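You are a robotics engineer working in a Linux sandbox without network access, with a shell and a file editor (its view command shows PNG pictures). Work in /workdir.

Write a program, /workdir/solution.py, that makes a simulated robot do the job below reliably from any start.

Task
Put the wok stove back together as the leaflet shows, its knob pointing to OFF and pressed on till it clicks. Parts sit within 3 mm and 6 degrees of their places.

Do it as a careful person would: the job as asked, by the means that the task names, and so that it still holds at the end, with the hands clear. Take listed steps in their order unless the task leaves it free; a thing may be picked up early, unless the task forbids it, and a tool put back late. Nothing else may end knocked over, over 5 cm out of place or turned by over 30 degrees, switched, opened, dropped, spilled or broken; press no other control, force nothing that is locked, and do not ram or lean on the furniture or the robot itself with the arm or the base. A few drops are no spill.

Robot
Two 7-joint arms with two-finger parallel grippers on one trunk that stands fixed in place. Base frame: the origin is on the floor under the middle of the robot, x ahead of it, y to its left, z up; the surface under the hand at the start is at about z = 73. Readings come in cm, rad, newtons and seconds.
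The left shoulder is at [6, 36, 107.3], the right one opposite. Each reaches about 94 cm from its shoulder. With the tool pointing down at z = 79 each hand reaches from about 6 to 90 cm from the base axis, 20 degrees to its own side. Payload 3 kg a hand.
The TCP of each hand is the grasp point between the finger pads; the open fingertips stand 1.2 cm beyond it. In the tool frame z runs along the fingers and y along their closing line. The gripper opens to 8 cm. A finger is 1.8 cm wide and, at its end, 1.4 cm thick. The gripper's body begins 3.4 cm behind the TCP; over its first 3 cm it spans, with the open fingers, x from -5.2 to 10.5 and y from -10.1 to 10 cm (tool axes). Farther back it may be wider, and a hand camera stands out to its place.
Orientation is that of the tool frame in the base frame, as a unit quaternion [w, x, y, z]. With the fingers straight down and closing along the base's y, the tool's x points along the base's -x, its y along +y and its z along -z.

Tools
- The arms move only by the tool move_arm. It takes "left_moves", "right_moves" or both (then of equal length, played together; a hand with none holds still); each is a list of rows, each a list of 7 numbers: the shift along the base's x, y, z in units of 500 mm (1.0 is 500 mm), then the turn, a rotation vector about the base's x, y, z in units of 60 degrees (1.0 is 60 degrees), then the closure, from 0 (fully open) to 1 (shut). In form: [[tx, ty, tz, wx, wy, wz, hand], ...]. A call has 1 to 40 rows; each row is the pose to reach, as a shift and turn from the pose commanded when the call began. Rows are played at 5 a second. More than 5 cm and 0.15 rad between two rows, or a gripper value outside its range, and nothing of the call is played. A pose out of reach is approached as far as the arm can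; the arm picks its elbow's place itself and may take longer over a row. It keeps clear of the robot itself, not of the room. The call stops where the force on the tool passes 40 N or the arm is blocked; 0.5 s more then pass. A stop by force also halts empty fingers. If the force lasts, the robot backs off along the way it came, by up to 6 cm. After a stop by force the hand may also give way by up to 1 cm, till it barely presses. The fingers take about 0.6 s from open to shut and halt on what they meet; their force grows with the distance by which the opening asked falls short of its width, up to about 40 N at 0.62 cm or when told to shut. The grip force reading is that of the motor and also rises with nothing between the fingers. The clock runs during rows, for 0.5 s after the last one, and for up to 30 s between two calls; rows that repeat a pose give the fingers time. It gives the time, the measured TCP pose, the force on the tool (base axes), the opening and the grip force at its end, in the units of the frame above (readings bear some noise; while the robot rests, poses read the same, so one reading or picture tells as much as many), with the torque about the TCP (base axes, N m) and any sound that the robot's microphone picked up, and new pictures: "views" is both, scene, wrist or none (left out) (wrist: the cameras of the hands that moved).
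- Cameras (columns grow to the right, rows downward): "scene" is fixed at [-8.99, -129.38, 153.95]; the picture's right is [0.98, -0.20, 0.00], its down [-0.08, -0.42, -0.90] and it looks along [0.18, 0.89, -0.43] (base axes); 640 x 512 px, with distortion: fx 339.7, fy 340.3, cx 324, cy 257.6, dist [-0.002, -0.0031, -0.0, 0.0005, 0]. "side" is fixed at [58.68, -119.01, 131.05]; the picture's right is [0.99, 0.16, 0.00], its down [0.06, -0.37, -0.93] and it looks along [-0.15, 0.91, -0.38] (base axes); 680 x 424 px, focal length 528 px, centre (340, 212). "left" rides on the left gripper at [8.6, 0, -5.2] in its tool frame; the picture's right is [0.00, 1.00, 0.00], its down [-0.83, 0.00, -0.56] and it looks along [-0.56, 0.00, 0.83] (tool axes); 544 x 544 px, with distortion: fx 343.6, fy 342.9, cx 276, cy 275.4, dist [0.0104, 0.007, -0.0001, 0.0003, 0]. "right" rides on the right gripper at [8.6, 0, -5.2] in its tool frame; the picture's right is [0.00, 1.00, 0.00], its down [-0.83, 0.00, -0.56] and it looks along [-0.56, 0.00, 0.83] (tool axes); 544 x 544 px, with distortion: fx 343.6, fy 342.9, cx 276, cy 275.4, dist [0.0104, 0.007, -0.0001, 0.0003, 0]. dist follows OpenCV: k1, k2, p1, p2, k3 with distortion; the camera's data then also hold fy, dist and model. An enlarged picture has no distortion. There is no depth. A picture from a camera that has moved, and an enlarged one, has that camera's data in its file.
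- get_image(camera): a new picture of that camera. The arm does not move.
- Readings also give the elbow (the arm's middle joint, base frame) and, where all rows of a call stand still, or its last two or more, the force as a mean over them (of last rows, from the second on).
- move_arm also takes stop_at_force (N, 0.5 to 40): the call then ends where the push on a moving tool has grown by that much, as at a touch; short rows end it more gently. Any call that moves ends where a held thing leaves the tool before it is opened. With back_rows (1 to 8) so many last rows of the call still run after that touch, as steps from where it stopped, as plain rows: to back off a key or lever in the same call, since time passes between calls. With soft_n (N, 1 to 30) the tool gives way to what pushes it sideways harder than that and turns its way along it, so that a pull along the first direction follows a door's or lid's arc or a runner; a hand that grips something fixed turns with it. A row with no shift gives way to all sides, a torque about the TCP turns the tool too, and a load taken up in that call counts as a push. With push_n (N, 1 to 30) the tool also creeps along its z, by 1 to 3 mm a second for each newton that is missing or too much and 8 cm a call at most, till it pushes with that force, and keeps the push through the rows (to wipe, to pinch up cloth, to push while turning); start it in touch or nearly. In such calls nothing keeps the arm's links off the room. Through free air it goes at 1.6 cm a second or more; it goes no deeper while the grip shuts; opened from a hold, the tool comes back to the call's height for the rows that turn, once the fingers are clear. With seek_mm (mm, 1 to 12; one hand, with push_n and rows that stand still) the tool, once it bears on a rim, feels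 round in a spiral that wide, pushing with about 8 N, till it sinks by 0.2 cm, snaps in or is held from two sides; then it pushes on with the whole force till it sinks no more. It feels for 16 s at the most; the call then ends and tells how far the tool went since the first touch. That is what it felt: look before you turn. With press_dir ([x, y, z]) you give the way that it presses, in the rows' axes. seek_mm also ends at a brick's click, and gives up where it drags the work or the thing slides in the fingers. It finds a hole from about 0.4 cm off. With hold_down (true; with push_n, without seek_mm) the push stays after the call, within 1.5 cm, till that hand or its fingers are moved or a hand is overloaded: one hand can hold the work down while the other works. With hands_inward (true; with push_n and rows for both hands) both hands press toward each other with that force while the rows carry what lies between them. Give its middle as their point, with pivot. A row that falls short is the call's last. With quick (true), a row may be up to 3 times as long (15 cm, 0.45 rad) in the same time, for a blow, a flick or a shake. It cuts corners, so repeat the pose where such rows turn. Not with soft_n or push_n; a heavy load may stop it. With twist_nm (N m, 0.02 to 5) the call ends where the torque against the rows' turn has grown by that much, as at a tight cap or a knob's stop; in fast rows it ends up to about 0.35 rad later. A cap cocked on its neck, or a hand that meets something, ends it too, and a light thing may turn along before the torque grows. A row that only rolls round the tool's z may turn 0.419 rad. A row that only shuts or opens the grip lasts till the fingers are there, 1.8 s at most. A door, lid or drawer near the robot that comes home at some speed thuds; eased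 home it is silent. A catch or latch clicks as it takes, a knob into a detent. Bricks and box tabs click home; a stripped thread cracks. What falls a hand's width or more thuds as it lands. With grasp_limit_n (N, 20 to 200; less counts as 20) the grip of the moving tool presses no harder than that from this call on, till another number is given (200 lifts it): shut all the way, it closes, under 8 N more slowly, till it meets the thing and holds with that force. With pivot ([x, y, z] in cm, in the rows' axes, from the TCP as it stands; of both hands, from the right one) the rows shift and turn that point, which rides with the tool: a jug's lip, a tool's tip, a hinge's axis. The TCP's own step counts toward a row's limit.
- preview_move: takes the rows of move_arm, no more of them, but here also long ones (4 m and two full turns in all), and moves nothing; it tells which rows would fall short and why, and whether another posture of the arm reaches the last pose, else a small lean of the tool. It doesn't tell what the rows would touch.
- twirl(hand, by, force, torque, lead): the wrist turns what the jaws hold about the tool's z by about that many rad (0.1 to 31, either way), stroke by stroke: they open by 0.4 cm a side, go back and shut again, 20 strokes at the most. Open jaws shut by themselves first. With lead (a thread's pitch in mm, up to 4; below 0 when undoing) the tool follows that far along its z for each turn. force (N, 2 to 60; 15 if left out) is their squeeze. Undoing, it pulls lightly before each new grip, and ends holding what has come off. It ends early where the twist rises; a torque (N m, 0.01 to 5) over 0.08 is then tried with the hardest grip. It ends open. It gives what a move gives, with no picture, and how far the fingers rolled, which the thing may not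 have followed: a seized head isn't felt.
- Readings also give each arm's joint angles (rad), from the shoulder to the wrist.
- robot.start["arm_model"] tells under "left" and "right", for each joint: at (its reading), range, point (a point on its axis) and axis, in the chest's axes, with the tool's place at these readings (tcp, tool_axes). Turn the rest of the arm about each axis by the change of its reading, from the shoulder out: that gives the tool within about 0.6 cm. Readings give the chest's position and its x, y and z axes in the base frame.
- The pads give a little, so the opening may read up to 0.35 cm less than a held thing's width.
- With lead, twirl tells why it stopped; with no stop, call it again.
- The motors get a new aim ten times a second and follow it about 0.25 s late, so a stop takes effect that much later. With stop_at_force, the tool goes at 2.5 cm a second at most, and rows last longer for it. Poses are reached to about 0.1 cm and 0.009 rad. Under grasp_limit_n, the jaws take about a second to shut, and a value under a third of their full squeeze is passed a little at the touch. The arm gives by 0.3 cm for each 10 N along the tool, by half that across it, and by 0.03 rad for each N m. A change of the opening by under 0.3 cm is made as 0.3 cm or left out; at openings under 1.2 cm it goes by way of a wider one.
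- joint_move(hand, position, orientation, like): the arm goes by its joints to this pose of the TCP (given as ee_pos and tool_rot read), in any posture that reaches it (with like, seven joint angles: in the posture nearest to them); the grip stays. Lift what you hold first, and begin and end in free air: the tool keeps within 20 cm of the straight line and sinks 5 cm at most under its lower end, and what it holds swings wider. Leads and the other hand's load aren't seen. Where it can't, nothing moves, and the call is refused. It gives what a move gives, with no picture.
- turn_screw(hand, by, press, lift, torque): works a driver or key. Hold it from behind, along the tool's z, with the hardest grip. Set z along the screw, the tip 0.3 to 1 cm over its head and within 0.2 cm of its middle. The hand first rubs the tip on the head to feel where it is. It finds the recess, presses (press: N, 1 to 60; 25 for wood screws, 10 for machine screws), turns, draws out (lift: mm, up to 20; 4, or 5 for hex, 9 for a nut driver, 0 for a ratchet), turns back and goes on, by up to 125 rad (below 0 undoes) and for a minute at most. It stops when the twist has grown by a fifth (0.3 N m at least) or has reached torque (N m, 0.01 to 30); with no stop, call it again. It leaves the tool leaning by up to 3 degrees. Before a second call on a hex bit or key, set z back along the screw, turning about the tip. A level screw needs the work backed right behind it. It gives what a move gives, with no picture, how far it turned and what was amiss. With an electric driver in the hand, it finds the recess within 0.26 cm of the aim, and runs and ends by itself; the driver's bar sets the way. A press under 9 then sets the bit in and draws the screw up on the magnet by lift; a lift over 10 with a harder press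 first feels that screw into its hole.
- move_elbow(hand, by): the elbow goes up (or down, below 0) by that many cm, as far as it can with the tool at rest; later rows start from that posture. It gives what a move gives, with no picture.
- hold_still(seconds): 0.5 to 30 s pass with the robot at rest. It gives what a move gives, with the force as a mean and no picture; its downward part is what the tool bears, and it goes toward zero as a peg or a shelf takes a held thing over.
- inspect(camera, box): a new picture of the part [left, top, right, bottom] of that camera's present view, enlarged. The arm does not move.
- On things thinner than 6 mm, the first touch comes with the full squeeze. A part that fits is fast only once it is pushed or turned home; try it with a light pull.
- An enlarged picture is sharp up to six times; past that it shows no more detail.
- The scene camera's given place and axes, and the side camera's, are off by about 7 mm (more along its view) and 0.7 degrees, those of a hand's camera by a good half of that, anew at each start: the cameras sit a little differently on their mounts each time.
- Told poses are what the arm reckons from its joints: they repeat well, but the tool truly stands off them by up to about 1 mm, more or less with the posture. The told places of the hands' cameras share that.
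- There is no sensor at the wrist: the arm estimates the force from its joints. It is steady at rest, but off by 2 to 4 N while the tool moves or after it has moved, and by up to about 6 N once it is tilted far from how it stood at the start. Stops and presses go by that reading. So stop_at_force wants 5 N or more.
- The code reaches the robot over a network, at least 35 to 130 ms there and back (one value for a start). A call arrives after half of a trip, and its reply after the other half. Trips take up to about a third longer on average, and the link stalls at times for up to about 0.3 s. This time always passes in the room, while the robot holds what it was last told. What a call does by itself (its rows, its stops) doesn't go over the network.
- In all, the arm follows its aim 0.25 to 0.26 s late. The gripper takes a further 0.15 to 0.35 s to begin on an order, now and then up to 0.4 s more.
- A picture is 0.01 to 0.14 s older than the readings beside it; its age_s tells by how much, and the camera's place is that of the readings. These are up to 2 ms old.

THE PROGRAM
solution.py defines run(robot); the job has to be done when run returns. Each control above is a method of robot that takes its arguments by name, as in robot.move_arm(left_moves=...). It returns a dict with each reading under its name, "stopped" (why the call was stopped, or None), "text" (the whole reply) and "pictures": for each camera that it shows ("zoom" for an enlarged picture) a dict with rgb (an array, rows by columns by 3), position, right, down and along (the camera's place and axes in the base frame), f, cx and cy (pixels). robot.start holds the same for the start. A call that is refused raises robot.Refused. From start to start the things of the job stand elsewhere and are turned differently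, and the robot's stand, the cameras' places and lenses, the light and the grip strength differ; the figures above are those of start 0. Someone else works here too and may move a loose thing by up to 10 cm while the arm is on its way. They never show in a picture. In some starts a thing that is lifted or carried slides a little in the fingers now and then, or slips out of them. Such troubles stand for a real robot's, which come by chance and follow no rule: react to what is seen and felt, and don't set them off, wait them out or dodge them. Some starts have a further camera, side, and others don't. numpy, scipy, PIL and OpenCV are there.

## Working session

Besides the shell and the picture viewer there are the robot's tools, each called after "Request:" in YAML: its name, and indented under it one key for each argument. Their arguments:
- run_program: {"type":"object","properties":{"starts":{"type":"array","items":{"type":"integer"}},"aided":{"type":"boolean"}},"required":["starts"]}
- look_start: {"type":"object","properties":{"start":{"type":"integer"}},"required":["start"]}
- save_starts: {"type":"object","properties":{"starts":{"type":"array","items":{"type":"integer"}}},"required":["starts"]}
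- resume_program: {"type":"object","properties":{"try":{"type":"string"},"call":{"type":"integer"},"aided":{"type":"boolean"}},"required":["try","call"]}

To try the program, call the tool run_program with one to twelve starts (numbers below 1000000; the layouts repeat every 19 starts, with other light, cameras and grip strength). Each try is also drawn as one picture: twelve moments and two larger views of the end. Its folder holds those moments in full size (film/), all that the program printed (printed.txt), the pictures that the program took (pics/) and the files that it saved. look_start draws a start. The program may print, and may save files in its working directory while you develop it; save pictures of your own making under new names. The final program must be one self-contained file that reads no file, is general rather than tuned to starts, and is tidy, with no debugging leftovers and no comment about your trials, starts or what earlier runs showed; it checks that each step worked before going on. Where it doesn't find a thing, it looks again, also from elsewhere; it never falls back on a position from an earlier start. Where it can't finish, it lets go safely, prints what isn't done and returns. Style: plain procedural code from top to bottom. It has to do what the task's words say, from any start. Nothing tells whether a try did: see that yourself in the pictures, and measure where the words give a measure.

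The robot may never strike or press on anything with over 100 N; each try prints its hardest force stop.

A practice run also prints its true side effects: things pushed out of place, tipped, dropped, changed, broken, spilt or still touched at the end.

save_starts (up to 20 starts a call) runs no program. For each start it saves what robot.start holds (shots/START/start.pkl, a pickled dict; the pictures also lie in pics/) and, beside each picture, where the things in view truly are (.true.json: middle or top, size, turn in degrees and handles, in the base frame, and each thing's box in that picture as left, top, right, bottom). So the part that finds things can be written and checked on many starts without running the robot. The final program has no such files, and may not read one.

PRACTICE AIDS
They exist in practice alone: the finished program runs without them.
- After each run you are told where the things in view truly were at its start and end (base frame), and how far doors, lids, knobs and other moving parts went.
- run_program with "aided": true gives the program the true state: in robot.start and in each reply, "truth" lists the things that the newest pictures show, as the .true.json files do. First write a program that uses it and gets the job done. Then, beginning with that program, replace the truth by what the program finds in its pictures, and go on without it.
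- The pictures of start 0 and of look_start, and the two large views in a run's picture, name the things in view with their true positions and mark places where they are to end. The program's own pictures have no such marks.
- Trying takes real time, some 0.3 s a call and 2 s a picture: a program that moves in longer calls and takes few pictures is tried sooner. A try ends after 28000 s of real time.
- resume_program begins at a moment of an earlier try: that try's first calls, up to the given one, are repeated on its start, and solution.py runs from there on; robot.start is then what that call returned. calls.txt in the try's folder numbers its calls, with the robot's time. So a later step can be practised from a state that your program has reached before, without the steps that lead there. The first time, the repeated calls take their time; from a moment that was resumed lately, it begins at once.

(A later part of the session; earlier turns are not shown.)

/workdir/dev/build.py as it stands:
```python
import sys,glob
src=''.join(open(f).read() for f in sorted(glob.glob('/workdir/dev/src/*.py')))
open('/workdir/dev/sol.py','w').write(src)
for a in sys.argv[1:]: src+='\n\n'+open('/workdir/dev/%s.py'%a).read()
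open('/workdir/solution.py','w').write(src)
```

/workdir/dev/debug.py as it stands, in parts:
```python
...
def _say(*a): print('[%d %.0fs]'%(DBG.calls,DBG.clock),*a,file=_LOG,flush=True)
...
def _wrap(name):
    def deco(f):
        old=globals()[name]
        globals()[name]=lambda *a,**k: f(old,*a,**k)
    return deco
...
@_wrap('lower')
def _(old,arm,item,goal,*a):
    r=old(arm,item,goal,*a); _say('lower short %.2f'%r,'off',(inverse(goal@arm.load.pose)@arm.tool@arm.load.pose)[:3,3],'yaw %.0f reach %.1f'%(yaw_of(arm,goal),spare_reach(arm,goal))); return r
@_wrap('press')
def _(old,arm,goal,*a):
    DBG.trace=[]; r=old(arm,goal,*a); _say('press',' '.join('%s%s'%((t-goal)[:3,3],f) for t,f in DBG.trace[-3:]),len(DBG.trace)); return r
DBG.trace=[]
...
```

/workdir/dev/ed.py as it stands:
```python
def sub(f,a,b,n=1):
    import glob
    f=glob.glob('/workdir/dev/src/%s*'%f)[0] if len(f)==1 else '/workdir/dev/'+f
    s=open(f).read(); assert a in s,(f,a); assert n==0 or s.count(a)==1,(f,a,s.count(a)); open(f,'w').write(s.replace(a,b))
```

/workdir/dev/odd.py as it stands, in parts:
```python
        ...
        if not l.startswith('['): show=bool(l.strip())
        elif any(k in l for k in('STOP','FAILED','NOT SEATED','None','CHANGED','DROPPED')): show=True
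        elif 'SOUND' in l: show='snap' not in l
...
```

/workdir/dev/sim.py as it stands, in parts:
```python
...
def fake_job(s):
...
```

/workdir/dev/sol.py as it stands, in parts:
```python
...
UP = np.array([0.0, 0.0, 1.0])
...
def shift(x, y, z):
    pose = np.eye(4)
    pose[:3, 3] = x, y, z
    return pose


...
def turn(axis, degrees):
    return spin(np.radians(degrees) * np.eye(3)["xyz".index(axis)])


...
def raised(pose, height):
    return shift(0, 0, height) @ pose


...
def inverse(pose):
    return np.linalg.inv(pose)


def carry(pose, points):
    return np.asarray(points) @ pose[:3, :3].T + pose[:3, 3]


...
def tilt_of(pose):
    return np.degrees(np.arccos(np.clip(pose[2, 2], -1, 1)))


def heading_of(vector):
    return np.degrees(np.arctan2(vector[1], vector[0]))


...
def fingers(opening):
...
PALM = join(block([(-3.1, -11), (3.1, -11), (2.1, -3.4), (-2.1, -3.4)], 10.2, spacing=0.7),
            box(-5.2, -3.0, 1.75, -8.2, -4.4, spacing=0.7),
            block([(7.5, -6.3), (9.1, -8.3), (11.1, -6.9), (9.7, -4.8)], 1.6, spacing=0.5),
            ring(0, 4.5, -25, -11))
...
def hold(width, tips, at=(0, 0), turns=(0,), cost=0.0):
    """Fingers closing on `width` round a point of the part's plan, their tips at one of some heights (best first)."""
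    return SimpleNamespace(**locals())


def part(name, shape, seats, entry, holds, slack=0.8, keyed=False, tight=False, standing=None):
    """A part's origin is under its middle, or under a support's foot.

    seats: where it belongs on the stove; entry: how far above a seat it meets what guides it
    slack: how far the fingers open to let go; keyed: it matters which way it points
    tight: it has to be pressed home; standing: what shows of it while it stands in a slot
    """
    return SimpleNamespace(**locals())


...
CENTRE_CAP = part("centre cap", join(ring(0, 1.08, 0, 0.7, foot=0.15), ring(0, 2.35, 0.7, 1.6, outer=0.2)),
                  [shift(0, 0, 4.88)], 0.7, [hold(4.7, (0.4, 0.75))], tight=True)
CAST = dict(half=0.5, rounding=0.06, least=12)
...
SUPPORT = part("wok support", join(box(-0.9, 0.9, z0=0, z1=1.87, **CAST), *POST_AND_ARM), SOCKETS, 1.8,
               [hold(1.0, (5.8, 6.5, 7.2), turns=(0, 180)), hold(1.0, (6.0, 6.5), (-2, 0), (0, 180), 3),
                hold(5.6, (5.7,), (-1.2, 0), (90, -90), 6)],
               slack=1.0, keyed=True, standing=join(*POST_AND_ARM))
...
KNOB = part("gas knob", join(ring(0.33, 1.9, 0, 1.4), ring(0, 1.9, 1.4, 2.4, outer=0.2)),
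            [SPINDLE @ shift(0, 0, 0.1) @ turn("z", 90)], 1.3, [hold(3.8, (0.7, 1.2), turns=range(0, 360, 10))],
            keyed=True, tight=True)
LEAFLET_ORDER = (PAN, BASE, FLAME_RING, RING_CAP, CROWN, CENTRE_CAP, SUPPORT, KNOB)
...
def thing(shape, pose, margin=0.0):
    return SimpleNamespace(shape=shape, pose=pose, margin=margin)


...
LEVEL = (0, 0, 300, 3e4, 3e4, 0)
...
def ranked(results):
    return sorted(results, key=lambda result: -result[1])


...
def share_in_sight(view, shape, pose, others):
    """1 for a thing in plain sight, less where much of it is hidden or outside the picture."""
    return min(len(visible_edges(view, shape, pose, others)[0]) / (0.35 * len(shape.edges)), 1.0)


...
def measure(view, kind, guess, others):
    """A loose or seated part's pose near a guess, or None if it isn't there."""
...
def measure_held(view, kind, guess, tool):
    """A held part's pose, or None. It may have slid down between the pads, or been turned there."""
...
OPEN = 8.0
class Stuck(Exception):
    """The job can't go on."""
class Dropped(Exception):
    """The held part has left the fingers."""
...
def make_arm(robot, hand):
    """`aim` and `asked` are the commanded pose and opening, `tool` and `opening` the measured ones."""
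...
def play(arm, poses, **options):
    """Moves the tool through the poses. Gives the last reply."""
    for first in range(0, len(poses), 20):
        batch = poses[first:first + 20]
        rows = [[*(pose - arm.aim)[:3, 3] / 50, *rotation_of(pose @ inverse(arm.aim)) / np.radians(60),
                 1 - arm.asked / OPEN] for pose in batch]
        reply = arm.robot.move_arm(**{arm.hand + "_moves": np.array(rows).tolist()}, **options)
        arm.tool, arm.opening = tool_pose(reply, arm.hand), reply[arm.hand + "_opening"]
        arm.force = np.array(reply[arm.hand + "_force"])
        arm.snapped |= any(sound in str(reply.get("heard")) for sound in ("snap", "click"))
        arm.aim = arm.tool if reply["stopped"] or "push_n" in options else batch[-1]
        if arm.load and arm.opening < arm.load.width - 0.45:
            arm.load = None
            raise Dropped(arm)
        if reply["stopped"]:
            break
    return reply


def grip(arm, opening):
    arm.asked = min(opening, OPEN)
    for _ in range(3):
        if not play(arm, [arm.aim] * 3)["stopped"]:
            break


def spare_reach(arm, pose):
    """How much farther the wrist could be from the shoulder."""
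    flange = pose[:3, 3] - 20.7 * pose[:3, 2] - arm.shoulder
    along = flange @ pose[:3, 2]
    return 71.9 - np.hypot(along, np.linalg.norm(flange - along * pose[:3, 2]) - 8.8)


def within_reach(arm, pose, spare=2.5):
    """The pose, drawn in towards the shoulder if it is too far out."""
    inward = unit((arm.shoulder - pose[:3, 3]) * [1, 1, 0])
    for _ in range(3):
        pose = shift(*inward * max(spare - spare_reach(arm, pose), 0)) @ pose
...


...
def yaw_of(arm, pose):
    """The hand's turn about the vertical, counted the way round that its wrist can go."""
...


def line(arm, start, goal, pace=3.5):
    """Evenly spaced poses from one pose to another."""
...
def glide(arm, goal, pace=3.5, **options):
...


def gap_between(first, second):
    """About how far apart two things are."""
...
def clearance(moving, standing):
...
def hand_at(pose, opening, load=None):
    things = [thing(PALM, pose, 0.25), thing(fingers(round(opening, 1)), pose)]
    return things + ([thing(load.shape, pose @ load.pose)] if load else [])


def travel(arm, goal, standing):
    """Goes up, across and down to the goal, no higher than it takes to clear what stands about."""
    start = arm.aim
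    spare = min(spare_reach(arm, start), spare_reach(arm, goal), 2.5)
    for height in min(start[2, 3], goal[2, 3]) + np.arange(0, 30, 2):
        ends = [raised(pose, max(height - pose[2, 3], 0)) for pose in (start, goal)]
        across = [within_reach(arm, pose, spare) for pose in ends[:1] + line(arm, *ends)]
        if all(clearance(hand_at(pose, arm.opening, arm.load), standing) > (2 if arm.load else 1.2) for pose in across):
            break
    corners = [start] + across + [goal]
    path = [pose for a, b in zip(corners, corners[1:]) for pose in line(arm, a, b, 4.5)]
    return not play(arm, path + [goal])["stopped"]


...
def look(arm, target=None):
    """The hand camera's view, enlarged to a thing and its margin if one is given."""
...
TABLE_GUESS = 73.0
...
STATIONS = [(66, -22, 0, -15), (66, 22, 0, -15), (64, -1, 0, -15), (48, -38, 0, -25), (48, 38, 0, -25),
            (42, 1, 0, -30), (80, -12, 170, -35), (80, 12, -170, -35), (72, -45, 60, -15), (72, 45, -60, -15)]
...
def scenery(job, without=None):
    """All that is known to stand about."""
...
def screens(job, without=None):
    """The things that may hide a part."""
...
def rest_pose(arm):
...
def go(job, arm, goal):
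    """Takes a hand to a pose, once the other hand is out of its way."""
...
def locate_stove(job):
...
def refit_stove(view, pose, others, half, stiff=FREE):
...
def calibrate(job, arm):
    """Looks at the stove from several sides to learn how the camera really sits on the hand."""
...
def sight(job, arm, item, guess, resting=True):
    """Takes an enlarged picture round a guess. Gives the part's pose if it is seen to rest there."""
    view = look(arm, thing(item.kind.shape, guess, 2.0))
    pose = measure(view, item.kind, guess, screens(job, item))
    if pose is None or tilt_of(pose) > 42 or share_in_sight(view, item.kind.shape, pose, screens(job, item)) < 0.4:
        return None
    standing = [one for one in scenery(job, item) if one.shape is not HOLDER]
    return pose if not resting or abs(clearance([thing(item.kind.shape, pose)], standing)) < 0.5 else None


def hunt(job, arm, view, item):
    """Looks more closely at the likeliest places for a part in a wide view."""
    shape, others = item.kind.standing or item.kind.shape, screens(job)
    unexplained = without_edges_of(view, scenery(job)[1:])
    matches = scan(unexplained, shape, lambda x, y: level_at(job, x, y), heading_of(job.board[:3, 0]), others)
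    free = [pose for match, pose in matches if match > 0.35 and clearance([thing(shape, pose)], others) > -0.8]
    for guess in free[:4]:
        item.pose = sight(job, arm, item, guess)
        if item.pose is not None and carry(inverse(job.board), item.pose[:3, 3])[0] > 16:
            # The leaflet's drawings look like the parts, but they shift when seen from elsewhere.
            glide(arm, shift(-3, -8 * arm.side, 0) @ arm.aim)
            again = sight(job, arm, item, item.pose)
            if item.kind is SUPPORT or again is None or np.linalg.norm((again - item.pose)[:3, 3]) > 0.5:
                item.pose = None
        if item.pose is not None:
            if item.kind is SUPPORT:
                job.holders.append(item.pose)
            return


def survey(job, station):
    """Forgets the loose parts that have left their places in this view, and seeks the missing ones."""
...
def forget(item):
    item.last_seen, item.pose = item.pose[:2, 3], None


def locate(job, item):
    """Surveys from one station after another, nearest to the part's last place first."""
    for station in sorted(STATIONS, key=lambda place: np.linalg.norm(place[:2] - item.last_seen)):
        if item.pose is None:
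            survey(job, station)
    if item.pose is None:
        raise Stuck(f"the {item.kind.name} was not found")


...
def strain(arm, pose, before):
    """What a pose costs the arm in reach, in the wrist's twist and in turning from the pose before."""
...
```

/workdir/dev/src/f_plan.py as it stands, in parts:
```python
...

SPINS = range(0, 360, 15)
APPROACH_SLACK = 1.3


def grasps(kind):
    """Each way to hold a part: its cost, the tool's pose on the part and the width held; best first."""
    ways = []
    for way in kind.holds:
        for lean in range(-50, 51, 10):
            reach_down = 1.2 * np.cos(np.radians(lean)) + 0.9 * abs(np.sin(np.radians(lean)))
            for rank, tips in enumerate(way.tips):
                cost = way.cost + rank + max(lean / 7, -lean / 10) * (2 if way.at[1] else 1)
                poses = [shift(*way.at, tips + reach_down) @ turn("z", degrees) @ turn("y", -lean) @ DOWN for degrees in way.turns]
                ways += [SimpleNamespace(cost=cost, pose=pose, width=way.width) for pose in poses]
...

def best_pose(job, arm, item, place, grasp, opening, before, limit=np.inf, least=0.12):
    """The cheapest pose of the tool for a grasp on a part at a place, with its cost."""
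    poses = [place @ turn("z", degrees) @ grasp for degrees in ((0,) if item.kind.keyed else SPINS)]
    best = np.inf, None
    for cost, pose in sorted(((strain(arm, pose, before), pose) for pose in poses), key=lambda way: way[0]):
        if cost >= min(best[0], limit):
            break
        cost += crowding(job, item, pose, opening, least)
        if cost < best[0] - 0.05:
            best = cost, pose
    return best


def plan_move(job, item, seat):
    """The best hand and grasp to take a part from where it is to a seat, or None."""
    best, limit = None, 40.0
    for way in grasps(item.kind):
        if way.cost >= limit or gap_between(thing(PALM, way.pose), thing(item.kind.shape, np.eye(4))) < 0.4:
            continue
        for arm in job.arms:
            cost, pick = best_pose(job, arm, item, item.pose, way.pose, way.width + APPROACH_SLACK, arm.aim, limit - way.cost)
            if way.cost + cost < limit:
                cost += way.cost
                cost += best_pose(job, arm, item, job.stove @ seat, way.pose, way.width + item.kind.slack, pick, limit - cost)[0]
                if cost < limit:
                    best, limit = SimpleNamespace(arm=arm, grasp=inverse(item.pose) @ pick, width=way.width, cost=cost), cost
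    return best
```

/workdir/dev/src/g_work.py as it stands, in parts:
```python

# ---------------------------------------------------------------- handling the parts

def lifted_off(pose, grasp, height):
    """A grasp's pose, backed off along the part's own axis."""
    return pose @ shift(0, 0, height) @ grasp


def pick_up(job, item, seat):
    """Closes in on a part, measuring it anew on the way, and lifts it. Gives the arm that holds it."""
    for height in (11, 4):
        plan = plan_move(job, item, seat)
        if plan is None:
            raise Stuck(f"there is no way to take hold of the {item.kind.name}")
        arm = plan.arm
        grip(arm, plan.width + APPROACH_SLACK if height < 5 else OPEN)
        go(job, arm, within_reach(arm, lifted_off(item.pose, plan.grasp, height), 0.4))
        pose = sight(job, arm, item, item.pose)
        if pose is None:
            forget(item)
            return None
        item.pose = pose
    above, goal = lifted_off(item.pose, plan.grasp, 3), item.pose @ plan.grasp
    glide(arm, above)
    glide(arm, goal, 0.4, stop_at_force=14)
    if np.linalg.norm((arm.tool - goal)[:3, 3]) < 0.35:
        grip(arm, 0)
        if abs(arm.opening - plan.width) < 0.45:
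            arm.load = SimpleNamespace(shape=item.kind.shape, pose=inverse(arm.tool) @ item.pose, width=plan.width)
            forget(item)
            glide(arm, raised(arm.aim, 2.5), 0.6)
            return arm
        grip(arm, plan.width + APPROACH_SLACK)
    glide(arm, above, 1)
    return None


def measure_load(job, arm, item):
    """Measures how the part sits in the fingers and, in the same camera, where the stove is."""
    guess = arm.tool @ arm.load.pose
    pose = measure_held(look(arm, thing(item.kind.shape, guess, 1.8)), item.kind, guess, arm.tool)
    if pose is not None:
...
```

```bash
cd /workdir/dev && cp -r src src_v5 && export PYTHONPATH=. && python3 - <<'E'
from ed import sub
# arms: the load knows its item
sub('d','''        if arm.load and arm.opening < arm.load.width - 0.45:
            arm.load = None
            raise Dropped(arm)''','''        if arm.load and arm.opening < arm.load.width - 0.45:
            arm.load.item.last_seen, arm.load = arm.tool, None
            raise Dropped''')
sub('d','''    return things + ([thing(load.shape, pose @ load.pose)] if load else [])''','''    return things + ([thing(load.item.kind.shape, pose @ load.pose)] if load else [])''')
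sub('d','''def travel(arm, goal, standing):''','''def held_by(arm):
    return [thing(arm.load.item.kind.shape, arm.tool @ arm.load.pose, 0.15)] if arm.load else []


def travel(arm, goal, standing):''')
sub('e','''    view = look(arm, thing(item.kind.shape, guess, 2.0))
    pose = measure(view, item.kind, guess, screens(job, item))
    if pose is None or tilt_of(pose) > 42 or share_in_sight(view, item.kind.shape, pose, screens(job, item)) < 0.4:''','''    view, others = look(arm, thing(item.kind.shape, guess, 2.0)), screens(job, item) + held_by(arm)
    pose = measure(view, item.kind, guess, others)
    if pose is None or tilt_of(pose) > 42 or share_in_sight(view, item.kind.shape, pose, others) < 0.4:''')
sub('e','item.last_seen, item.pose = item.pose[:2, 3], None','item.last_seen, item.pose = item.pose, None')
sub('e','place[:2] - item.last_seen))','place[:2] - item.last_seen[:2, 3]))')
sub('f','''SPINS = range(0, 360, 15)
APPROACH_SLACK = 1.3

''','''APPROACH_SLACK = 1.3


def spun(place):
    return [place @ turn("z", degrees) for degrees in range(0, 360, 15)]


def alike(kind, place):
    """The poses of a part that do as well as this one."""
    return [place] if kind.keyed else spun(place)

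''')
sub('f','''def best_pose(job, arm, item, place, grasp, opening, before, limit=np.inf, least=0.12):
    """The cheapest pose of the tool for a grasp on a part at a place, with its cost."""
    poses = [place @ turn("z", degrees) @ grasp for degrees in ((0,) if item.kind.keyed else SPINS)]
''','''def best_pose(job, arm, item, places, grasp, opening, before, limit=np.inf, least=0.12):
    """The cheapest pose of the tool for a grasp on a part at any one of the places, with its cost."""
    poses = [place @ grasp for place in places]
''')
s=open('src/f_plan.py').read()
s=s[:s.index('def plan_move')]+'''def plan_move(job, item, stops):
    """The best hand and grasp to take a part to some stops, each a choice of places; or None."""
    kind, best, limit = item.kind, None, 40.0
    for way in grasps(kind):
        if way.cost >= limit or gap_between(thing(PALM, way.pose), thing(kind.shape, np.eye(4))) < 0.4:
            continue
        for arm in job.arms:
            cost, pick = best_pose(job, arm, item, alike(kind, item.pose), way.pose, way.width + APPROACH_SLACK,
                                   arm.aim, limit - way.cost)
            cost += way.cost
            for places in stops:
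                if cost < limit:
                    cost += best_pose(job, arm, item, places, way.pose, way.width + kind.slack, pick, limit - cost)[0]
            if cost < limit:
                best, limit = SimpleNamespace(arm=arm, grasp=inverse(item.pose) @ pick, width=way.width, cost=cost), cost
    return best


def pose_for(job, arm, places, before):
    """The tool's pose that brings the held part to one of the places, or None."""
    load = arm.load
    opening = load.width + load.item.kind.slack
    return best_pose(job, arm, load.item, places, inverse(load.pose), opening, before, least=-0.15)[1]


def free_places(job, item):
    """Places on the board with room for a part; roomy ones near where it was come first."""
    places = [job.board @ shift(x, y, 0) for x in (-8, -2, 4) for y in range(-31, 32, 4)]
    rooms = [(place, clearance([thing(item.kind.shape, place)], screens(job, item))) for place in places]
    return [place for place, _ in ranked((place, min(room, 10) - 0.1 * np.linalg.norm((place - item.last_seen)[:2, 3]))
                                         for place, room in rooms if room > 2)]
'''
open('src/f_plan.py','w').write(s)
open('src/g_work.py','w').write('''

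# ---------------------------------------------------------------- handling the parts

def lifted_off(pose, grasp, height):
    """A grasp's pose, backed off along the part's own axis."""
    return pose @ shift(0, 0, height) @ grasp


def pick_up(job, item, stops):
    """Closes in on a part, measuring it anew on the way, and lifts it. Gives the arm that holds it."""
    for height in (11, 4):
        plan = plan_move(job, item, stops)
        if plan is None:
            raise Stuck(f"there is no way to take hold of the {item.kind.name}")
        arm = plan.arm
        grip(arm, plan.width + APPROACH_SLACK if height < 5 else OPEN)
        go(job, arm, within_reach(arm, lifted_off(item.pose, plan.grasp, height), 0.4))
        if not seen_again(job, arm, item):
            return None
    above, goal = lifted_off(item.pose, plan.grasp, 3), item.pose @ plan.grasp
    glide(arm, above)
    glide(arm, goal, 0.4, stop_at_force=14)
    if np.linalg.norm((arm.tool - goal)[:3, 3]) < 0.35:
        grip(arm, 0)
        if abs(arm.opening - plan.width) < 0.45:
            arm.load = SimpleNamespace(item=item, pose=inverse(arm.tool) @ item.pose, width=plan.width)
            forget(item)
            glide(arm, raised(arm.aim, 2.5), 0.6)
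            return arm
        grip(arm, plan.width + APPROACH_SLACK)
    glide(arm, above, 1)
    return None


def measure_load(arm):
    """Measures how the part sits in the fingers."""
    kind, guess = arm.load.item.kind, arm.tool @ arm.load.pose
    pose = measure_held(look(arm, thing(kind.shape, guess, 1.8)), kind, guess, arm.tool)
    if pose is not None:
        arm.load.pose = inverse(arm.tool) @ pose


def measure_stove(job, arm):
    """Measures the stove in the same camera and posture as the held part, so that their errors cancel."""
    stove, score = refit_stove(look(arm), job.stove, screens(job)[1:] + held_by(arm), 0.6, LEVEL)
    if score > 0.5:
        job.stove = stove


def steer(arm, goal):
    """Brings the held part's foot to its goal more exactly than the joints' friction would."""
    foot = arm.load.pose[:3, 3]
    glide(arm, goal, 0.5)
    for _ in range(4):
        miss = (carry(goal, foot) - carry(arm.tool, foot)) * [1, 1, 0]
        if np.linalg.norm(miss) < 0.02:
            break
        play(arm, [shift(*0.6 * miss) @ arm.aim] * 2)


def beside(arm, pose):
    """A support's dark foot and the hole for it show well only side by side."""
    return shift(*2.8 * pose[:3, 1] * np.sign(pose[:3, 1] @ (arm.shoulder - pose[:3, 3]))) @ pose


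def hover(job, arm, seat):
    """Holds the part over a seat till it is measured to be in line. Gives the tool's pose for the seat."""
    item, kind = arm.load.item, arm.load.item.kind
    for looks in range(6):
        held = inverse(job.stove @ seat) @ arm.tool @ arm.load.pose
        place = job.stove @ seat @ turn("z", 0 if kind.keyed else heading_of(held[:3, 0]))
        goal = pose_for(job, arm, alike(kind, place), arm.aim)
        if goal is None:
            return None
        over = raised(beside(arm, goal) if kind is SUPPORT else goal, kind.entry + (1.0 if looks else 2.0))
        if looks and np.linalg.norm((over - arm.tool)[:3, 3]) < 0.5 and tilt_of(inverse(over) @ arm.tool) < 3:
            return goal
        go(job, arm, raised(over, 0.5))
        glide(arm, over)
        measure_load(arm)
        if seat is item.seat:
            measure_stove(job, arm)
    return None


def press(arm, goal, force):
    """Pushes down ever harder, keeping the tool over its goal, till something snaps in or the push is firm."""
    for _ in range(25):
        aside = ((goal - arm.tool)[:3, 3] + 0.01 * arm.force) * [1, 1, 0]
        step = np.clip(0.015 * (force + 1 - arm.force[2]), 0.08, 0.25)
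        reply = play(arm, [shift(*0.6 * aside - step * UP) @ arm.aim] * 2)
        if reply["stopped"] or arm.snapped or arm.force[2] > force or (goal - arm.tool)[2, 3] > 0.35:
            break
    glide(arm, raised(goal, (arm.tool - goal)[2, 3]))


def lower(arm, goal):
    """Lowers the held part into a seat. Gives how far short of it the part stopped."""
    kind = arm.load.item.kind
    arm.snapped = False
    steer(arm, raised(goal, kind.entry + 0.25))
    glide(arm, raised(arm.aim, -kind.entry - 0.35), 0.15, stop_at_force=10)
    if (arm.tool - goal)[2, 3] > 0.8 * kind.entry:
        play(arm, [arm.aim] * 5, push_n=12, seek_mm=3, press_dir=[0, 0, -1])
    short = (arm.tool - goal)[2, 3]
    if short < 0.8 * kind.entry and (short > 0.12 or kind.tight):
        press(arm, goal, kind.tight or 15)
    return (arm.tool - goal)[2, 3]


def let_go(arm):
    load, arm.load = arm.load, None
    grip(arm, load.width + load.item.kind.slack)
    load.item.pose = arm.tool @ load.pose
    glide(arm, raised(arm.aim, 4), 0.8)
    grip(arm, OPEN)
    glide(arm, raised(arm.aim, 3))


def put_down(job, arm, seat):
    """Sets the held part into a seat and lets go. Tells whether it went in."""
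    entry = arm.load.item.kind.entry
    for _ in range(4):
        goal = hover(job, arm, seat)
        if goal is None:
            break
        if lower(arm, goal) < max(0.2, entry - 1.0):
            let_go(arm)
            return True
        glide(arm, raised(goal, entry + 1.0), 0.5)
    return False


def set_aside(job, arm):
    """Puts the held part where it can be taken anew: a support back into its slot, others on to the board."""
    item = arm.load.item
    if item.kind is SUPPORT and put_down(job, arm, inverse(job.stove) @ item.last_seen):
        return
    for place in free_places(job, item):
        goal = pose_for(job, arm, spun(place), arm.aim)
        if goal is not None:
            go(job, arm, raised(goal, 3))
            break
    glide(arm, raised(arm.aim, -3.5), 0.2, stop_at_force=8)
    let_go(arm)


def hooked(pose):
    """The ways for a support's foot to stand in the hole of a part at this pose."""
    return spun(shift(*pose[:3, 3] + 1.2 * UP))


def hook_into(job, arm, item):
    """Lowers the held support's foot into a part's hole. Tells whether it went in."""
    for looks in range(6):
        goal = pose_for(job, arm, hooked(item.pose), arm.aim)
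        if goal is None:
            break
        if looks:
            steer(arm, raised(goal, 2.0))
            glide(arm, raised(arm.aim, -2.0), 0.15, stop_at_force=7)
            if (arm.tool - goal)[2, 3] < 0.5:
                return True
            glide(arm, raised(goal, 2.5), 0.5)
        go(job, arm, raised(beside(arm, goal), 2.5))
        measure_load(arm)
        if not seen_again(job, arm, item):
            break
    return False


def drag_out(job, item):
    """Drags a part that no hand can get at from behind the stove, with a support for a hook.

    It goes along the board's edge to the stove's left, away from the leaflet.
    """
    along = job.stove[:3, 1]
    way = along * (26 - along @ (item.pose - job.stove)[:3, 3])
    hook = next(other for other in job.items if other.kind is SUPPORT)
    locate(job, hook)
    arm = pick_up(job, hook, [hooked(item.pose), hooked(shift(*way) @ item.pose)])
    if arm is None:
        return
    if hook_into(job, arm, item):
        start = item.pose
        for share in np.linspace(0, 1, 13)[1:]:
            place = shift(*share * way) @ start
            goal = pose_for(job, arm, hooked(place), arm.aim)
            if goal is None or clearance([thing(item.kind.shape, place)], screens(job, item)) < 0.5:
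                break
            if glide(arm, goal, 0.5, stop_at_force=12)["stopped"]:
                break
            item.pose = place
        glide(arm, raised(arm.aim, 3), 0.4)
    set_aside(job, arm)


def is_behind_stove(job, item):
    x, y, _ = carry(inverse(job.stove), item.pose[:3, 3])
    return x > 12 and abs(y) < 22


def is_seated(job, item):
    off = inverse(job.stove @ item.seat) @ item.pose
    turned = abs(heading_of(off[:3, 0])) if item.kind.keyed else 0
    return np.linalg.norm(off[:3, 3]) < 0.28 and tilt_of(off) < 4 and turned < 4


def press_with_tips(arm, item):
    """Presses a part home with the shut fingers, from where the hand stands over it."""
    grip(arm, 0)
    top = item.pose[2, 3] + item.kind.shape.edges[:, 0, 2].max()
    glide(arm, raised(arm.aim, top + 1.8 - arm.aim[2, 3]))
    glide(arm, raised(arm.aim, -1.0), 0.15, stop_at_force=8)
    press(arm, arm.tool, 35)
    glide(arm, raised(arm.aim, 5))
    grip(arm, OPEN)


def try_to_install(job, item):
    """One go at taking a part to its seat; what comes of it is checked in a picture."""
    locate(job, item)
    stops = [alike(item.kind, job.stove @ item.seat)]
    if is_behind_stove(job, item) and item.kind.shape.rings[0][0] > 1 and plan_move(job, item, stops) is None:
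        return drag_out(job, item)
    arm = pick_up(job, item, stops)
    if arm is None:
        return
    if not put_down(job, arm, item.seat):
        return set_aside(job, arm)
    if item.kind is SUPPORT:
        item.pose = job.stove @ item.seat
    if item.kind is KNOB and not arm.snapped:
        press_with_tips(arm, item)
    if seen_again(job, arm, item, resting=False):
        item.seated = is_seated(job, item) and (arm.snapped or item.kind is not KNOB)


def install(job, item):
    for _ in range(10):
        try:
            try_to_install(job, item)
        except Dropped:
            continue
        if item.seated:
            return
    raise Stuck(f"the {item.kind.name} would not stay in its seat")


def run(robot):
    items = [SimpleNamespace(kind=kind, seat=seat, pose=None, seated=False, last_seen=shift(66, 0, TABLE_GUESS))
             for kind in LEAFLET_ORDER for seat in kind.seats]
    job = SimpleNamespace(arms=[make_arm(robot, hand) for hand in ("right", "left")],
                          stove=None, board=None, holders=[], items=items)
    try:
        locate_stove(job)
        for arm, station in zip(job.arms, STATIONS):
            calibrate(job, arm)
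            survey(job, station)
        for item in items:
            install(job, item)
    except Stuck as trouble:
        print("Not done:", trouble)
    for arm in job.arms:
        go(job, arm, rest_pose(arm))
''')
sub('e','''def hunt(job, arm, view, item):''','''def seen_again(job, arm, item, resting=True):
    """Measures a part anew, or forgets it if it has left its place."""
    pose = sight(job, arm, item, item.pose, resting)
    if pose is None:
        forget(item)
    item.pose = pose
    return pose is not None


def hunt(job, arm, view, item):''')
sub('a','slack=0.8, keyed=False, tight=False,','slack=0.8, keyed=False, tight=0,')
sub('a','tight: it has to be pressed home;','tight: the force that presses it home;')
sub('a','(0.4, 0.75))], tight=True)','(0.4, 0.75))], tight=26)')
sub('a','keyed=True, tight=True)','keyed=True, tight=33)')
sub('debug.py','''def _(old,arm,item,goal,*a):
    r=old(arm,item,goal,*a);''','''def _(old,arm,goal,*a):
    r=old(arm,goal,*a);''')
open('debug.py','a').write('''def _note(name):
    @_wrap(name)
    def _(old,*a,**k):
        _say('BEGIN',name); r=old(*a,**k); _say('END',name,r); return r
for _n in('set_aside','hook_into','drag_out','press_with_tips'): _note(_n)
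''')
sub('odd.py',"'DROPPED'","'DROPPED','END '")
E
python3 build.py debug && cat > t27.py <<'E'
from sim import *
job=fake_job(4)
for it in job.items[:4]: it.seated=True
item=job.items[4]
t=time.time(); print(plan_move(job,item,[alike(item.kind,job.stove@item.seat)]),time.time()-t)
along = job.stove[:3, 1]
way = along * (26 - along @ (item.pose - job.stove)[:3, 3])
for hook in job.items[6:10]:
    t=time.time()
    r=plan_move(job,hook,[hooked(item.pose), hooked(shift(*way) @ item.pose)])
    print(hook.pose[:3,3],r and (r.arm.hand,r.width,r.cost,180-tilt_of(r.grasp),r.grasp[:3,3]),time.time()-t)
arm=r.arm; arm.load=SimpleNamespace(item=hook,pose=inverse(r.grasp),width=1.0); b=arm.aim
for s in np.linspace(0,1,13):
    P=pose_for(job,arm,hooked(shift(*s*way)@item.pose),b)
    if P is None: print(s,None); continue
    b=P; print(P[:3,3],yaw_of(arm,P),spare_reach(arm,P),clearance(hand_at(P,1.0),scenery(job,hook)))
item.pose=shift(*way)@item.pose
r=plan_move(job,item,[alike(item.kind,job.stove@item.seat)]); print(r and (r.arm.hand,r.width,r.cost,180-tilt_of(r.grasp),r.grasp[:3,3]))
E
OMP_NUM_THREADS=1 python3 t27.py
```

```text
Traceback (most recent call last):
  File "/workdir/dev/t27.py", line 1, in <module>
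    from sim import *
  File "/workdir/dev/sim.py", line 1, in <module>
    from util import *
  File "/workdir/dev/util.py", line 2, in <module>
    import numpy as np, cv2
ModuleNotFoundError: No module named 'cv2'
```

```bash
cd /workdir/dev && echo $PYTHONPATH && OMP_NUM_THREADS=1 python3 t27.py
```

```text
None 0.27033448219299316
[59.8 34.  74.2] ('left', 1.0, np.float64(13.650065370930486), np.float64(39.99999999999997), array([-2.,  0.,  8.])) 2.668865919113159
[59.8 28.5 74.2] ('left', 1.0, np.float64(13.34871368127754), np.float64(39.99999999999997), array([-2.,  0.,  8.])) 4.213253498077393
[59.8 23.  74.2] ('left', 1.0, np.float64(13.056229713825102), np.float64(39.99999999999997), array([-2.,  0.,  8.])) 5.994282484054565
[59.8 17.5 74.2] ('left', 1.0, np.float64(12.777949661350622), np.float64(39.99999999999997), array([-2.,  0.,  8.])) 5.0568201541900635
[85.27 -2.8  82.2 ] -210.00000000000006 2.0703643430671264 0.15235589026107776
[85.27 -0.48 82.2 ] -210.00000000000006 3.028698261437256 0.5184615880946595
[85.    0.83 82.2 ] -180.0 3.208353302163701 0.08654911103175245
[85.07  2.63 82.2 ] -165.0 2.7510704590953026 0.5313466017402135
[85.27  4.47 82.2 ] -150.0 1.4980386896007474 0.7958621598141176
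[85.07  8.3  82.2 ] -194.99999999999997 6.4320631688278525 0.7958621598141176
[85.  10.1 82.2] -180.00000000000003 6.746511589363294 0.572408670602754
[85.07 11.9  82.2 ] -165.0 6.39451600744259 0.6379916857108636
[85.07 14.22 82.2 ] -165.0 7.147932855031328 0.7958621598141176
[85.07 16.53 82.2 ] -165.00000000000003 7.834762544702983 1.6090815100235236
[85.07 18.85 82.2 ] -165.0 8.453458525259371 2.0224593067233663
[85.07 21.17 82.2 ] -165.0 9.002657657810857 2.2389029041501605
[85.07 23.48 82.2 ] -165.00000000000006 9.481198913678234 2.517132999475761
('left', 4.1, np.float64(13.32788988387227), np.float64(19.99999999999997), array([0.  , 0.  , 3.12]))
```

```bash
cd /workdir/dev && python3 - <<'E'
from ed import sub
s=open('src/g_work.py').read()
a=s.index('def hooked('); b=s.index('def is_behind_stove')
s=s[:a]+'''def hooked(pose):
    """The ways for a support's foot to stand in the hole of a part at this pose."""
    return spun(shift(*pose[:3, 3] + 1.45 * UP))


def hook_into(job, arm, item, track):
    """Lowers the held support's foot into a part's hole, turned so that it can follow a track of shifts."""
    for looks in range(6):
        places = [place for place in hooked(item.pose)
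                  if all(pose_for(job, arm, [step @ place], arm.aim) is not None for step in track)]
        goal = pose_for(job, arm, places, arm.aim)
        if goal is None:
            break
        if looks:
            steer(arm, raised(goal, 1.7))
            glide(arm, raised(arm.aim, -1.7), 0.15, stop_at_force=7)
            if (arm.tool - goal)[2, 3] < 0.4:
                return True
            glide(arm, raised(goal, 2.5), 0.5)
        go(job, arm, raised(beside(arm, goal), 2.5))
        measure_load(arm)
        if not seen_again(job, arm, item):
            break
    return False


def drag_out(job, item):
    """Drags a part that no hand can get at from behind the stove, with a support for a hook.

    It goes along the board's edge to the stove's left, away from the leaflet.
    """
    along = job.stove[:3, 1]
    track = [shift(*along * far) for far in np.linspace(0, 26 - along @ (item.pose - job.stove)[:3, 3], 12)]
    if clearance([thing(item.kind.shape, step @ item.pose) for step in track], screens(job, item)) < 0.3:
        raise Stuck(f"the {item.kind.name} can neither be reached nor dragged out")
    hook = next(other for other in job.items if other.kind is SUPPORT)
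    locate(job, hook)
    arm = pick_up(job, hook, [hooked(step @ item.pose) for step in (track[0], track[-1])])
    if arm is None:
        return
    if hook_into(job, arm, item, track):
        start = arm.tool
        glide(arm, track[-1] @ arm.aim, 0.5, stop_at_force=12)
        item.pose = shift(*(arm.tool - start)[:3, 3]) @ item.pose
        glide(arm, raised(arm.aim, 3), 0.4)
    set_aside(job, arm)


'''+s[b:]
open('src/g_work.py','w').write(s)
E
python3 build.py debug && cat > t27.py <<'E'
from sim import *
job=fake_job(4)
for it in job.items[:4]: it.seated=True
item=job.items[4]
along = job.stove[:3, 1]
track = [shift(*along * far) for far in np.linspace(0, 26 - along @ (item.pose - job.stove)[:3, 3], 12)]
for hook in job.items[6:10:3]:
    t=time.time()
    r=plan_move(job,hook,[hooked(step @ item.pose) for step in (track[0], track[-1])])
    print(hook.pose[:3,3],r and (r.arm.hand,r.width,r.cost,180-tilt_of(r.grasp),r.grasp[:3,3]),time.time()-t)
arm=r.arm; arm.load=SimpleNamespace(item=hook,pose=inverse(r.grasp),width=1.0); t=time.time()
places = [place for place in hooked(item.pose) if all(pose_for(job, arm, [step @ place], arm.aim) is not None for step in track)]
print(len(places),time.time()-t)
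G=pose_for(job, arm, places, arm.aim)
for s in track:
    P=s@G; print(P[:3,3],yaw_of(arm,P),spare_reach(arm,P),clearance(hand_at(P,1.0),scenery(job,hook)))
E
OMP_NUM_THREADS=1 python3 t27.py
```

```text
[59.8 34.  74.2] ('left', 1.0, np.float64(12.65295032730577), np.float64(39.99999999999997), array([-2.,  0.,  8.])) 2.662268877029419
[59.8 17.5 74.2] ('left', 1.0, np.float64(11.780834617725906), np.float64(39.99999999999997), array([-2.,  0.,  8.])) 5.197394609451294
0 0.24515199661254883Traceback (most recent call last):
  File "/workdir/dev/t27.py", line 16, in <module>
    P=s@G; print(P[:3,3],yaw_of(arm,P),spare_reach(arm,P),clearance(hand_at(P,1.0),scenery(job,hook)))
      ~^~
ValueError: matmul: Input operand 1 does not have enough dimensions (has 0, gufunc core with signature (n?,k),(k,m?)->(n?,m?) requires 1)
```

Request:
run_program:
  starts: [61]

```text
start 61: the program ran to its end; ended at 886 s after 526 calls; force stops 0; side effects: none; picture: runs/030_start61/film.png
truly, at the start (base frame, cm): drip pan middle [75.8, 33.9, 75.0], turned -172.0 degrees; burner base middle [77.8, -22.5, 76.5], turned -90.0 degrees; flame ring middle [77.8, -35.5, 74.9], turned -90.0 degrees; ring cap middle [60.4, -27.4, 74.9], turned -20.0 degrees; burner crown middle [87.0, -3.8, 74.3], turned -168.0 degrees; centre cap middle [48.8, -8.0, 74.0], turned -47.0 degrees; wok support middle [58.6, 34.0, 78.8], turned 0.0 degrees; wok support middle [58.6, 28.5, 78.8], turned 0.0 degrees; wok support middle [58.6, 23.0, 78.8], turned 0.0 degrees; wok support middle [58.6, 17.5, 78.8], turned 0.0 degrees; gas knob middle [47.0, -26.7, 74.2], turned 165.0 degrees; wok stove middle [67.9, -2.0, 78.6], turned -90.0 degrees; blue draining board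 middle [67.3, -2.0, 74.5], turned -90.0 degrees
truly, at the end (base frame, cm): drip pan middle [69.1, -2.0, 82.0], turned -138.0 degrees; burner base middle [69.1, -2.0, 83.6], turned -91.0 degrees; flame ring middle [69.1, -2.0, 84.3], turned -96.0 degrees; ring cap middle [69.1, -2.1, 85.0], turned -20.0 degrees; burner crown middle [87.0, -3.8, 74.3], turned -168.0 degrees; centre cap middle [48.8, -8.0, 74.0], turned -47.0 degrees; wok support middle [58.6, 34.0, 78.8], turned 0.0 degrees; wok support middle [58.6, 28.5, 78.8], turned 0.0 degrees; wok support middle [58.6, 23.0, 78.8], turned 0.0 degrees; wok support middle [58.7, 17.5, 78.8], turned 2.0 degrees; gas knob middle [47.0, -26.7, 74.2], turned 165.0 degrees
Not done: the burner crown would not stay in its seat
```

```bash
cd /workdir/dev && python3 - <<'E'
s=open('t27.py').read()
s=s[:s.index('places =')]+'''
for place in hooked(item.pose):
    G=place@r.grasp
    if spare_reach(arm,G)>-1:
        print('%.0f reach %.1f'%(yaw_of(arm,G),spare_reach(arm,G)),np.array([clearance(hand_at(s@G,2.0),scenery(job,hook)) for s in track]),np.array([strain(arm,s@G,G) for s in track[::3]]))
'''
open('t27.py','w').write(s)
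E
OMP_NUM_THREADS=1 python3 t27.py; grep -n -A22 "BEGIN drag_out" ../runs/030_start61/log.txt | head -40 | cut -c1-200
```

```text
[59.8 34.  74.2] ('left', 1.0, np.float64(12.65295032730577), np.float64(39.99999999999997), array([-2.,  0.,  8.])) 2.889042615890503
[59.8 17.5 74.2] ('left', 1.0, np.float64(11.780834617725906), np.float64(39.99999999999997), array([-2.,  0.,  8.])) 5.801725625991821
-180 reach 1.1 [ 0.2   0.2   0.25 -0.29 -0.35  0.46  0.73  0.99  1.68  1.68  1.68  2.65] [3.45 0.   0.13 0.39]
-165 reach -0.5 [ 0.23  0.2   0.39  0.78 -0.42  0.08  0.74  1.05  1.55  2.27  2.27  2.52] [inf  0.  0.  0.]
-240 reach 0.4 [-0.32  0.08  0.55  0.28  0.42  1.58  1.91  2.8   4.03  5.13  5.05  4.97] [inf inf inf inf]
-225 reach 1.6 [ 0.13 -0.33 -0.21  0.55  0.29  0.33  1.34  1.7   2.85  3.73  5.12  5.2 ] [inf inf inf inf]
-210 reach 2.1 [0.34 0.69 0.14 0.1  0.51 0.45 0.36 0.86 2.17 2.09 3.72 5.16] [1.97 1.43 1.67  inf]
-195 reach 2.0 [ 0.2   0.17  0.26 -0.24  0.32  0.91  0.89  0.85  1.52  2.17  2.09  3.98] [1.48 0.66 0.9  1.16]
103:[257 369s] BEGIN drag_out
104-[257 369s] plan wok support left w1.0 cost 11.5 yaw -180 lean 40 [-2.  0.  8.] reach 33.9 (5.0s)
105-[263 391s]   measure wok support [0.71, 0.71] OK [59.68 17.57 74.17] t0.0 h-0.1 moved [ 0.05 -0.01 -0.  ] 0.0deg
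106-[263 391s] plan wok support left w1.0 cost 10.3 yaw -180 lean 40 [-2.  0.  8.] reach 33.8 (4.3s)
107-[266 400s]   measure wok support [0.8] OK [59.67 17.53 74.17] t0.0 h-0.1 moved [-0.01 -0.04  0.  ] 0.0deg
108-[270 407s] PICKED wok support 0.97
109-[270 407s] BEGIN hook_into
110-[270 407s] END hook_into False
111-[270 407s] BEGIN set_aside
112-[273 410s]   measure wok support [0.85] OK [59.5  20.33 78.07] t1.9 h-0.4 moved [-0.17  0.02  0.09] 1.8deg
113-[276 414s]   measure wok support [0.82] OK [59.72 20.31 76.94] t0.1 h0.1 moved [ 0.   -0.   -0.03] 0.1deg
114-[282 424s] lower short 0.06 off [-0.01  0.02  0.07] yaw -180 reach 33.9
115-[286 430s] END set_aside None
116-[286 430s] END drag_out None
117-[286 430s] plan burner crown None
118:[286 430s] BEGIN drag_out
119-[286 430s] plan wok support left w1.0 cost 10.3 yaw -180 lean 40 [-2.  0.  8.] reach 33.8 (4.2s)
120-[289 437s]   measure wok support [0.85] OK [59.77 17.61 74.04] t0.1 h-0.1 moved [ 0.15  0.05 -0.  ] 0.0deg
121-[289 437s] plan wok support left w1.0 cost 10.3 yaw -180 lean 40 [-2. -0.  8.] reach 33.7 (3.9s)
122-[292 445s]   measure wok support [0.68, 0.68] OK [59.85 17.56 74.04] t0.1 h-0.1 moved [ 0.07 -0.05  0.  ] 0.0deg
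123-[296 452s] PICKED wok support 0.97
124-[296 452s] BEGIN hook_into
125-[296 452s] END hook_into False
126-[296 452s] BEGIN set_aside
127-[299 455s]   measure wok support [0.83] OK [59.65 20.34 78.07] t1.8 h0.0 moved [-0.24  0.03  0.2 ] 1.9deg
128-[302 459s]   measure wok support [0.83] OK [59.91 20.26 76.83] t0.2 h-0.6 moved [ 0.01 -0.06 -0.  ] 0.3deg
129-[304 463s] STOP stopped in row 6 (left hand): the force on the tool changed by as much as was asked; the commanded pose now lies on the row's line, as far along as the tool got {'left': [-1.5, -1.
130-[305 466s] STOP stopped in row 5 (left hand): it sank and bears again, or is held from two sides; the commanded pose is now the measured one {'left': [-2.5, -2.7, 0.8]}
131-[310 471s] press [-0.25 -0.02  0.18][-9.  -1.4 13.4] [-0.11 -0.02  0.19][-9.7 -1.8 16. ] [-0.06 -0.02  0.2 ][-3.2 -3.7 -0.7] 5
132-[310 471s] lower short 0.20 off [-0.03 -0.09  0.21] yaw -180 reach 33.6
133-[314 477s] END set_aside None
134-[314 477s] END drag_out None
135-[314 477s] plan burner crown None
136:[314 477s] BEGIN drag_out
137-[314 477s] plan wok support left w1.0 cost 10.3 yaw -180 lean 40 [-2.  0.  8.] reach 33.7 (4.3s)
138-[317 484s]   measure wok support [0.79] OK [59.85 17.46 74.25] t0.5 h-0.2 moved [-0.08 -0.04  0.  ] 0.1deg
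139-[317 484s] plan wok support left w1.0 cost 10.3 yaw -180 lean 40 [-2.  0.  8.] reach 33.7 (4.5s)
140-[320 493s]   measure wok support [0.79] OK [59.85 17.43 74.25] t0.5 h-0.2 moved [-0.   -0.03  0.  ] 0.0deg
141-[324 500s] PICKED wok support 0.97
142-[324 500s] BEGIN hook_into
```

```bash
cd /workdir/dev && python3 - <<'E'
from ed import sub
s=open('src/g_work.py').read()
a=s.index('def hooked('); b=s.index('def is_behind_stove')
s=s[:a]+'''def drag_poses(job, arm, track):
    """The tool's poses that take the held support's foot along a track, turning with the arm; or None."""
    best, limit = None, np.inf
    for degrees in range(0, 360, 10):
        places = [point @ turn("z", degrees + heading_of(point[:3, 3] - arm.shoulder)) for point in track]
        costs, poses = zip(*[best_pose(job, arm, arm.load.item, [place], inverse(arm.load.pose), 1.0, arm.aim, least=0)
                             for place in places])
        if sum(costs) < limit:
            best, limit = poses, sum(costs)
    return best


def drag_track(job, item, height):
    """Places at some height in a part's hole, from where it is to the stove's left, away from the leaflet."""
    along, start = job.stove[:3, 1], item.pose[:3, 3] + height * UP
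    return [shift(*start + far * along) for far in np.linspace(0, 26 - along @ (start - job.stove[:3, 3]), 12)]


def hook_and_drag(job, arm, item):
    """Lowers the held support's foot into a part's hole and pulls the part along."""
    for looks in range(6):
        poses = drag_poses(job, arm, drag_track(job, item, 1.4))
        if poses is None:
            return
        if looks:
            steer(arm, raised(poses[0], 1.7))
            glide(arm, raised(arm.aim, -1.7), 0.15, stop_at_force=7)
            if (arm.tool - poses[0])[2, 3] < 0.4:
                glide(arm, poses[-1], 0.5, stop_at_force=12)
                item.pose = shift(*(arm.tool @ arm.load.pose)[:2, 3], item.pose[2, 3])
                glide(arm, raised(arm.aim, 3), 0.4)
                return
            glide(arm, raised(poses[0], 2.5), 0.5)
        go(job, arm, raised(beside(arm, poses[0]), 2.5))
        measure_load(arm)
        if not seen_again(job, arm, item):
            return


def drag_out(job, item):
    """Gets a part out from behind the stove, where no hand can take it, with a support for a hook."""
    if clearance([thing(item.kind.shape, place) for place in drag_track(job, item, 0)], screens(job, item)) < 0.3:
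        raise Stuck(f"the {item.kind.name} can neither be reached nor dragged out")
    hook = next(other for other in job.items if other.kind is SUPPORT)
    locate(job, hook)
    arm = pick_up(job, hook, [spun(place) for place in drag_track(job, item, 0.9)[::11]])
    if arm is not None:
        hook_and_drag(job, arm, item)
        set_aside(job, arm)


'''+s[b:]
open('src/g_work.py','w').write(s)
sub('a','hold(1.0, (6.0, 6.5), (-2, 0)','hold(1.0, (6.0, 6.5, 7.0), (-2, 0)')
sub('debug.py',"'hook_into'","'hook_and_drag'")
E
python3 build.py debug && cat > t27.py <<'E'
from sim import *
job=fake_job(4)
for it in job.items[:4]: it.seated=True
item=job.items[4]
for hook in job.items[9:10]:
    t=time.time()
    r=plan_move(job,hook,[spun(place) for place in drag_track(job, item, 0.9)[::11]])
    print(hook.pose[:3,3],r and (r.arm.hand,r.width,r.cost,180-tilt_of(r.grasp),r.grasp[:3,3]),time.time()-t)
arm=r.arm; arm.load=SimpleNamespace(item=hook,pose=inverse(r.grasp),width=1.0); t=time.time()
poses=drag_poses(job,arm,drag_track(job,item,1.4)); print(time.time()-t)
for P in line(arm,poses[0],poses[-1],1.5):
    print(P[:3,3],(P@arm.load.pose)[:3,3],'%.0f %.1f %.2f'%(yaw_of(arm,P),spare_reach(arm,P),clearance(hand_at(P,1.0),scenery(job,hook))))
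E
OMP_NUM_THREADS=1 python3 t27.py
```

```text
[59.8 17.5 74.2] ('left', 1.0, np.float64(12.963921958091996), np.float64(39.99999999999997), array([-2. ,  0. ,  8.5])) 6.411095857620239
1.5992896556854248
[85.07 -1.81 82.9 ] [87.   -2.34 74.4 ] -195 2.7 0.57
[85.07 -0.38 82.9 ] [87.01 -0.88 74.4 ] -194 3.3 0.44
[85.07  1.05 82.9 ] [87.01  0.59 74.4 ] -193 3.9 0.66
[85.06  2.48 82.9 ] [87.02  2.05 74.4 ] -192 4.4 0.33
[85.06  3.91 82.9 ] [87.02  3.51 74.4 ] -191 5.0 0.12
[85.05  5.34 82.9 ] [87.02  4.98 74.4 ] -191 5.5 -0.09
[85.05  6.77 82.9 ] [87.02  6.44 74.4 ] -190 6.0 0.19
[85.05  8.2  82.9 ] [87.02  7.9  74.4 ] -189 6.5 0.76
[85.04  9.64 82.9 ] [87.02  9.37 74.4 ] -188 6.9 1.14
[85.04 11.07 82.9 ] [87.02 10.83 74.4 ] -187 7.4 1.00
[85.03 12.5  82.9 ] [87.02 12.29 74.4 ] -186 7.8 1.07
[85.03 13.93 82.9 ] [87.02 13.76 74.4 ] -185 8.2 1.62
[85.03 15.36 82.9 ] [87.02 15.22 74.4 ] -184 8.5 1.68
[85.02 16.79 82.9 ] [87.02 16.68 74.4 ] -183 8.9 2.05
[85.02 18.22 82.9 ] [87.02 18.15 74.4 ] -182 9.2 2.22
[85.01 19.65 82.9 ] [87.01 19.61 74.4 ] -181 9.5 2.15
[85.01 21.08 82.9 ] [87.01 21.07 74.4 ] -180 9.8 2.05
[85.   22.51 82.9 ] [87.   22.54 74.4 ] -179 10.0 2.20
[85.   23.94 82.9 ] [87.  24.  74.4] -178 10.3 2.91
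```

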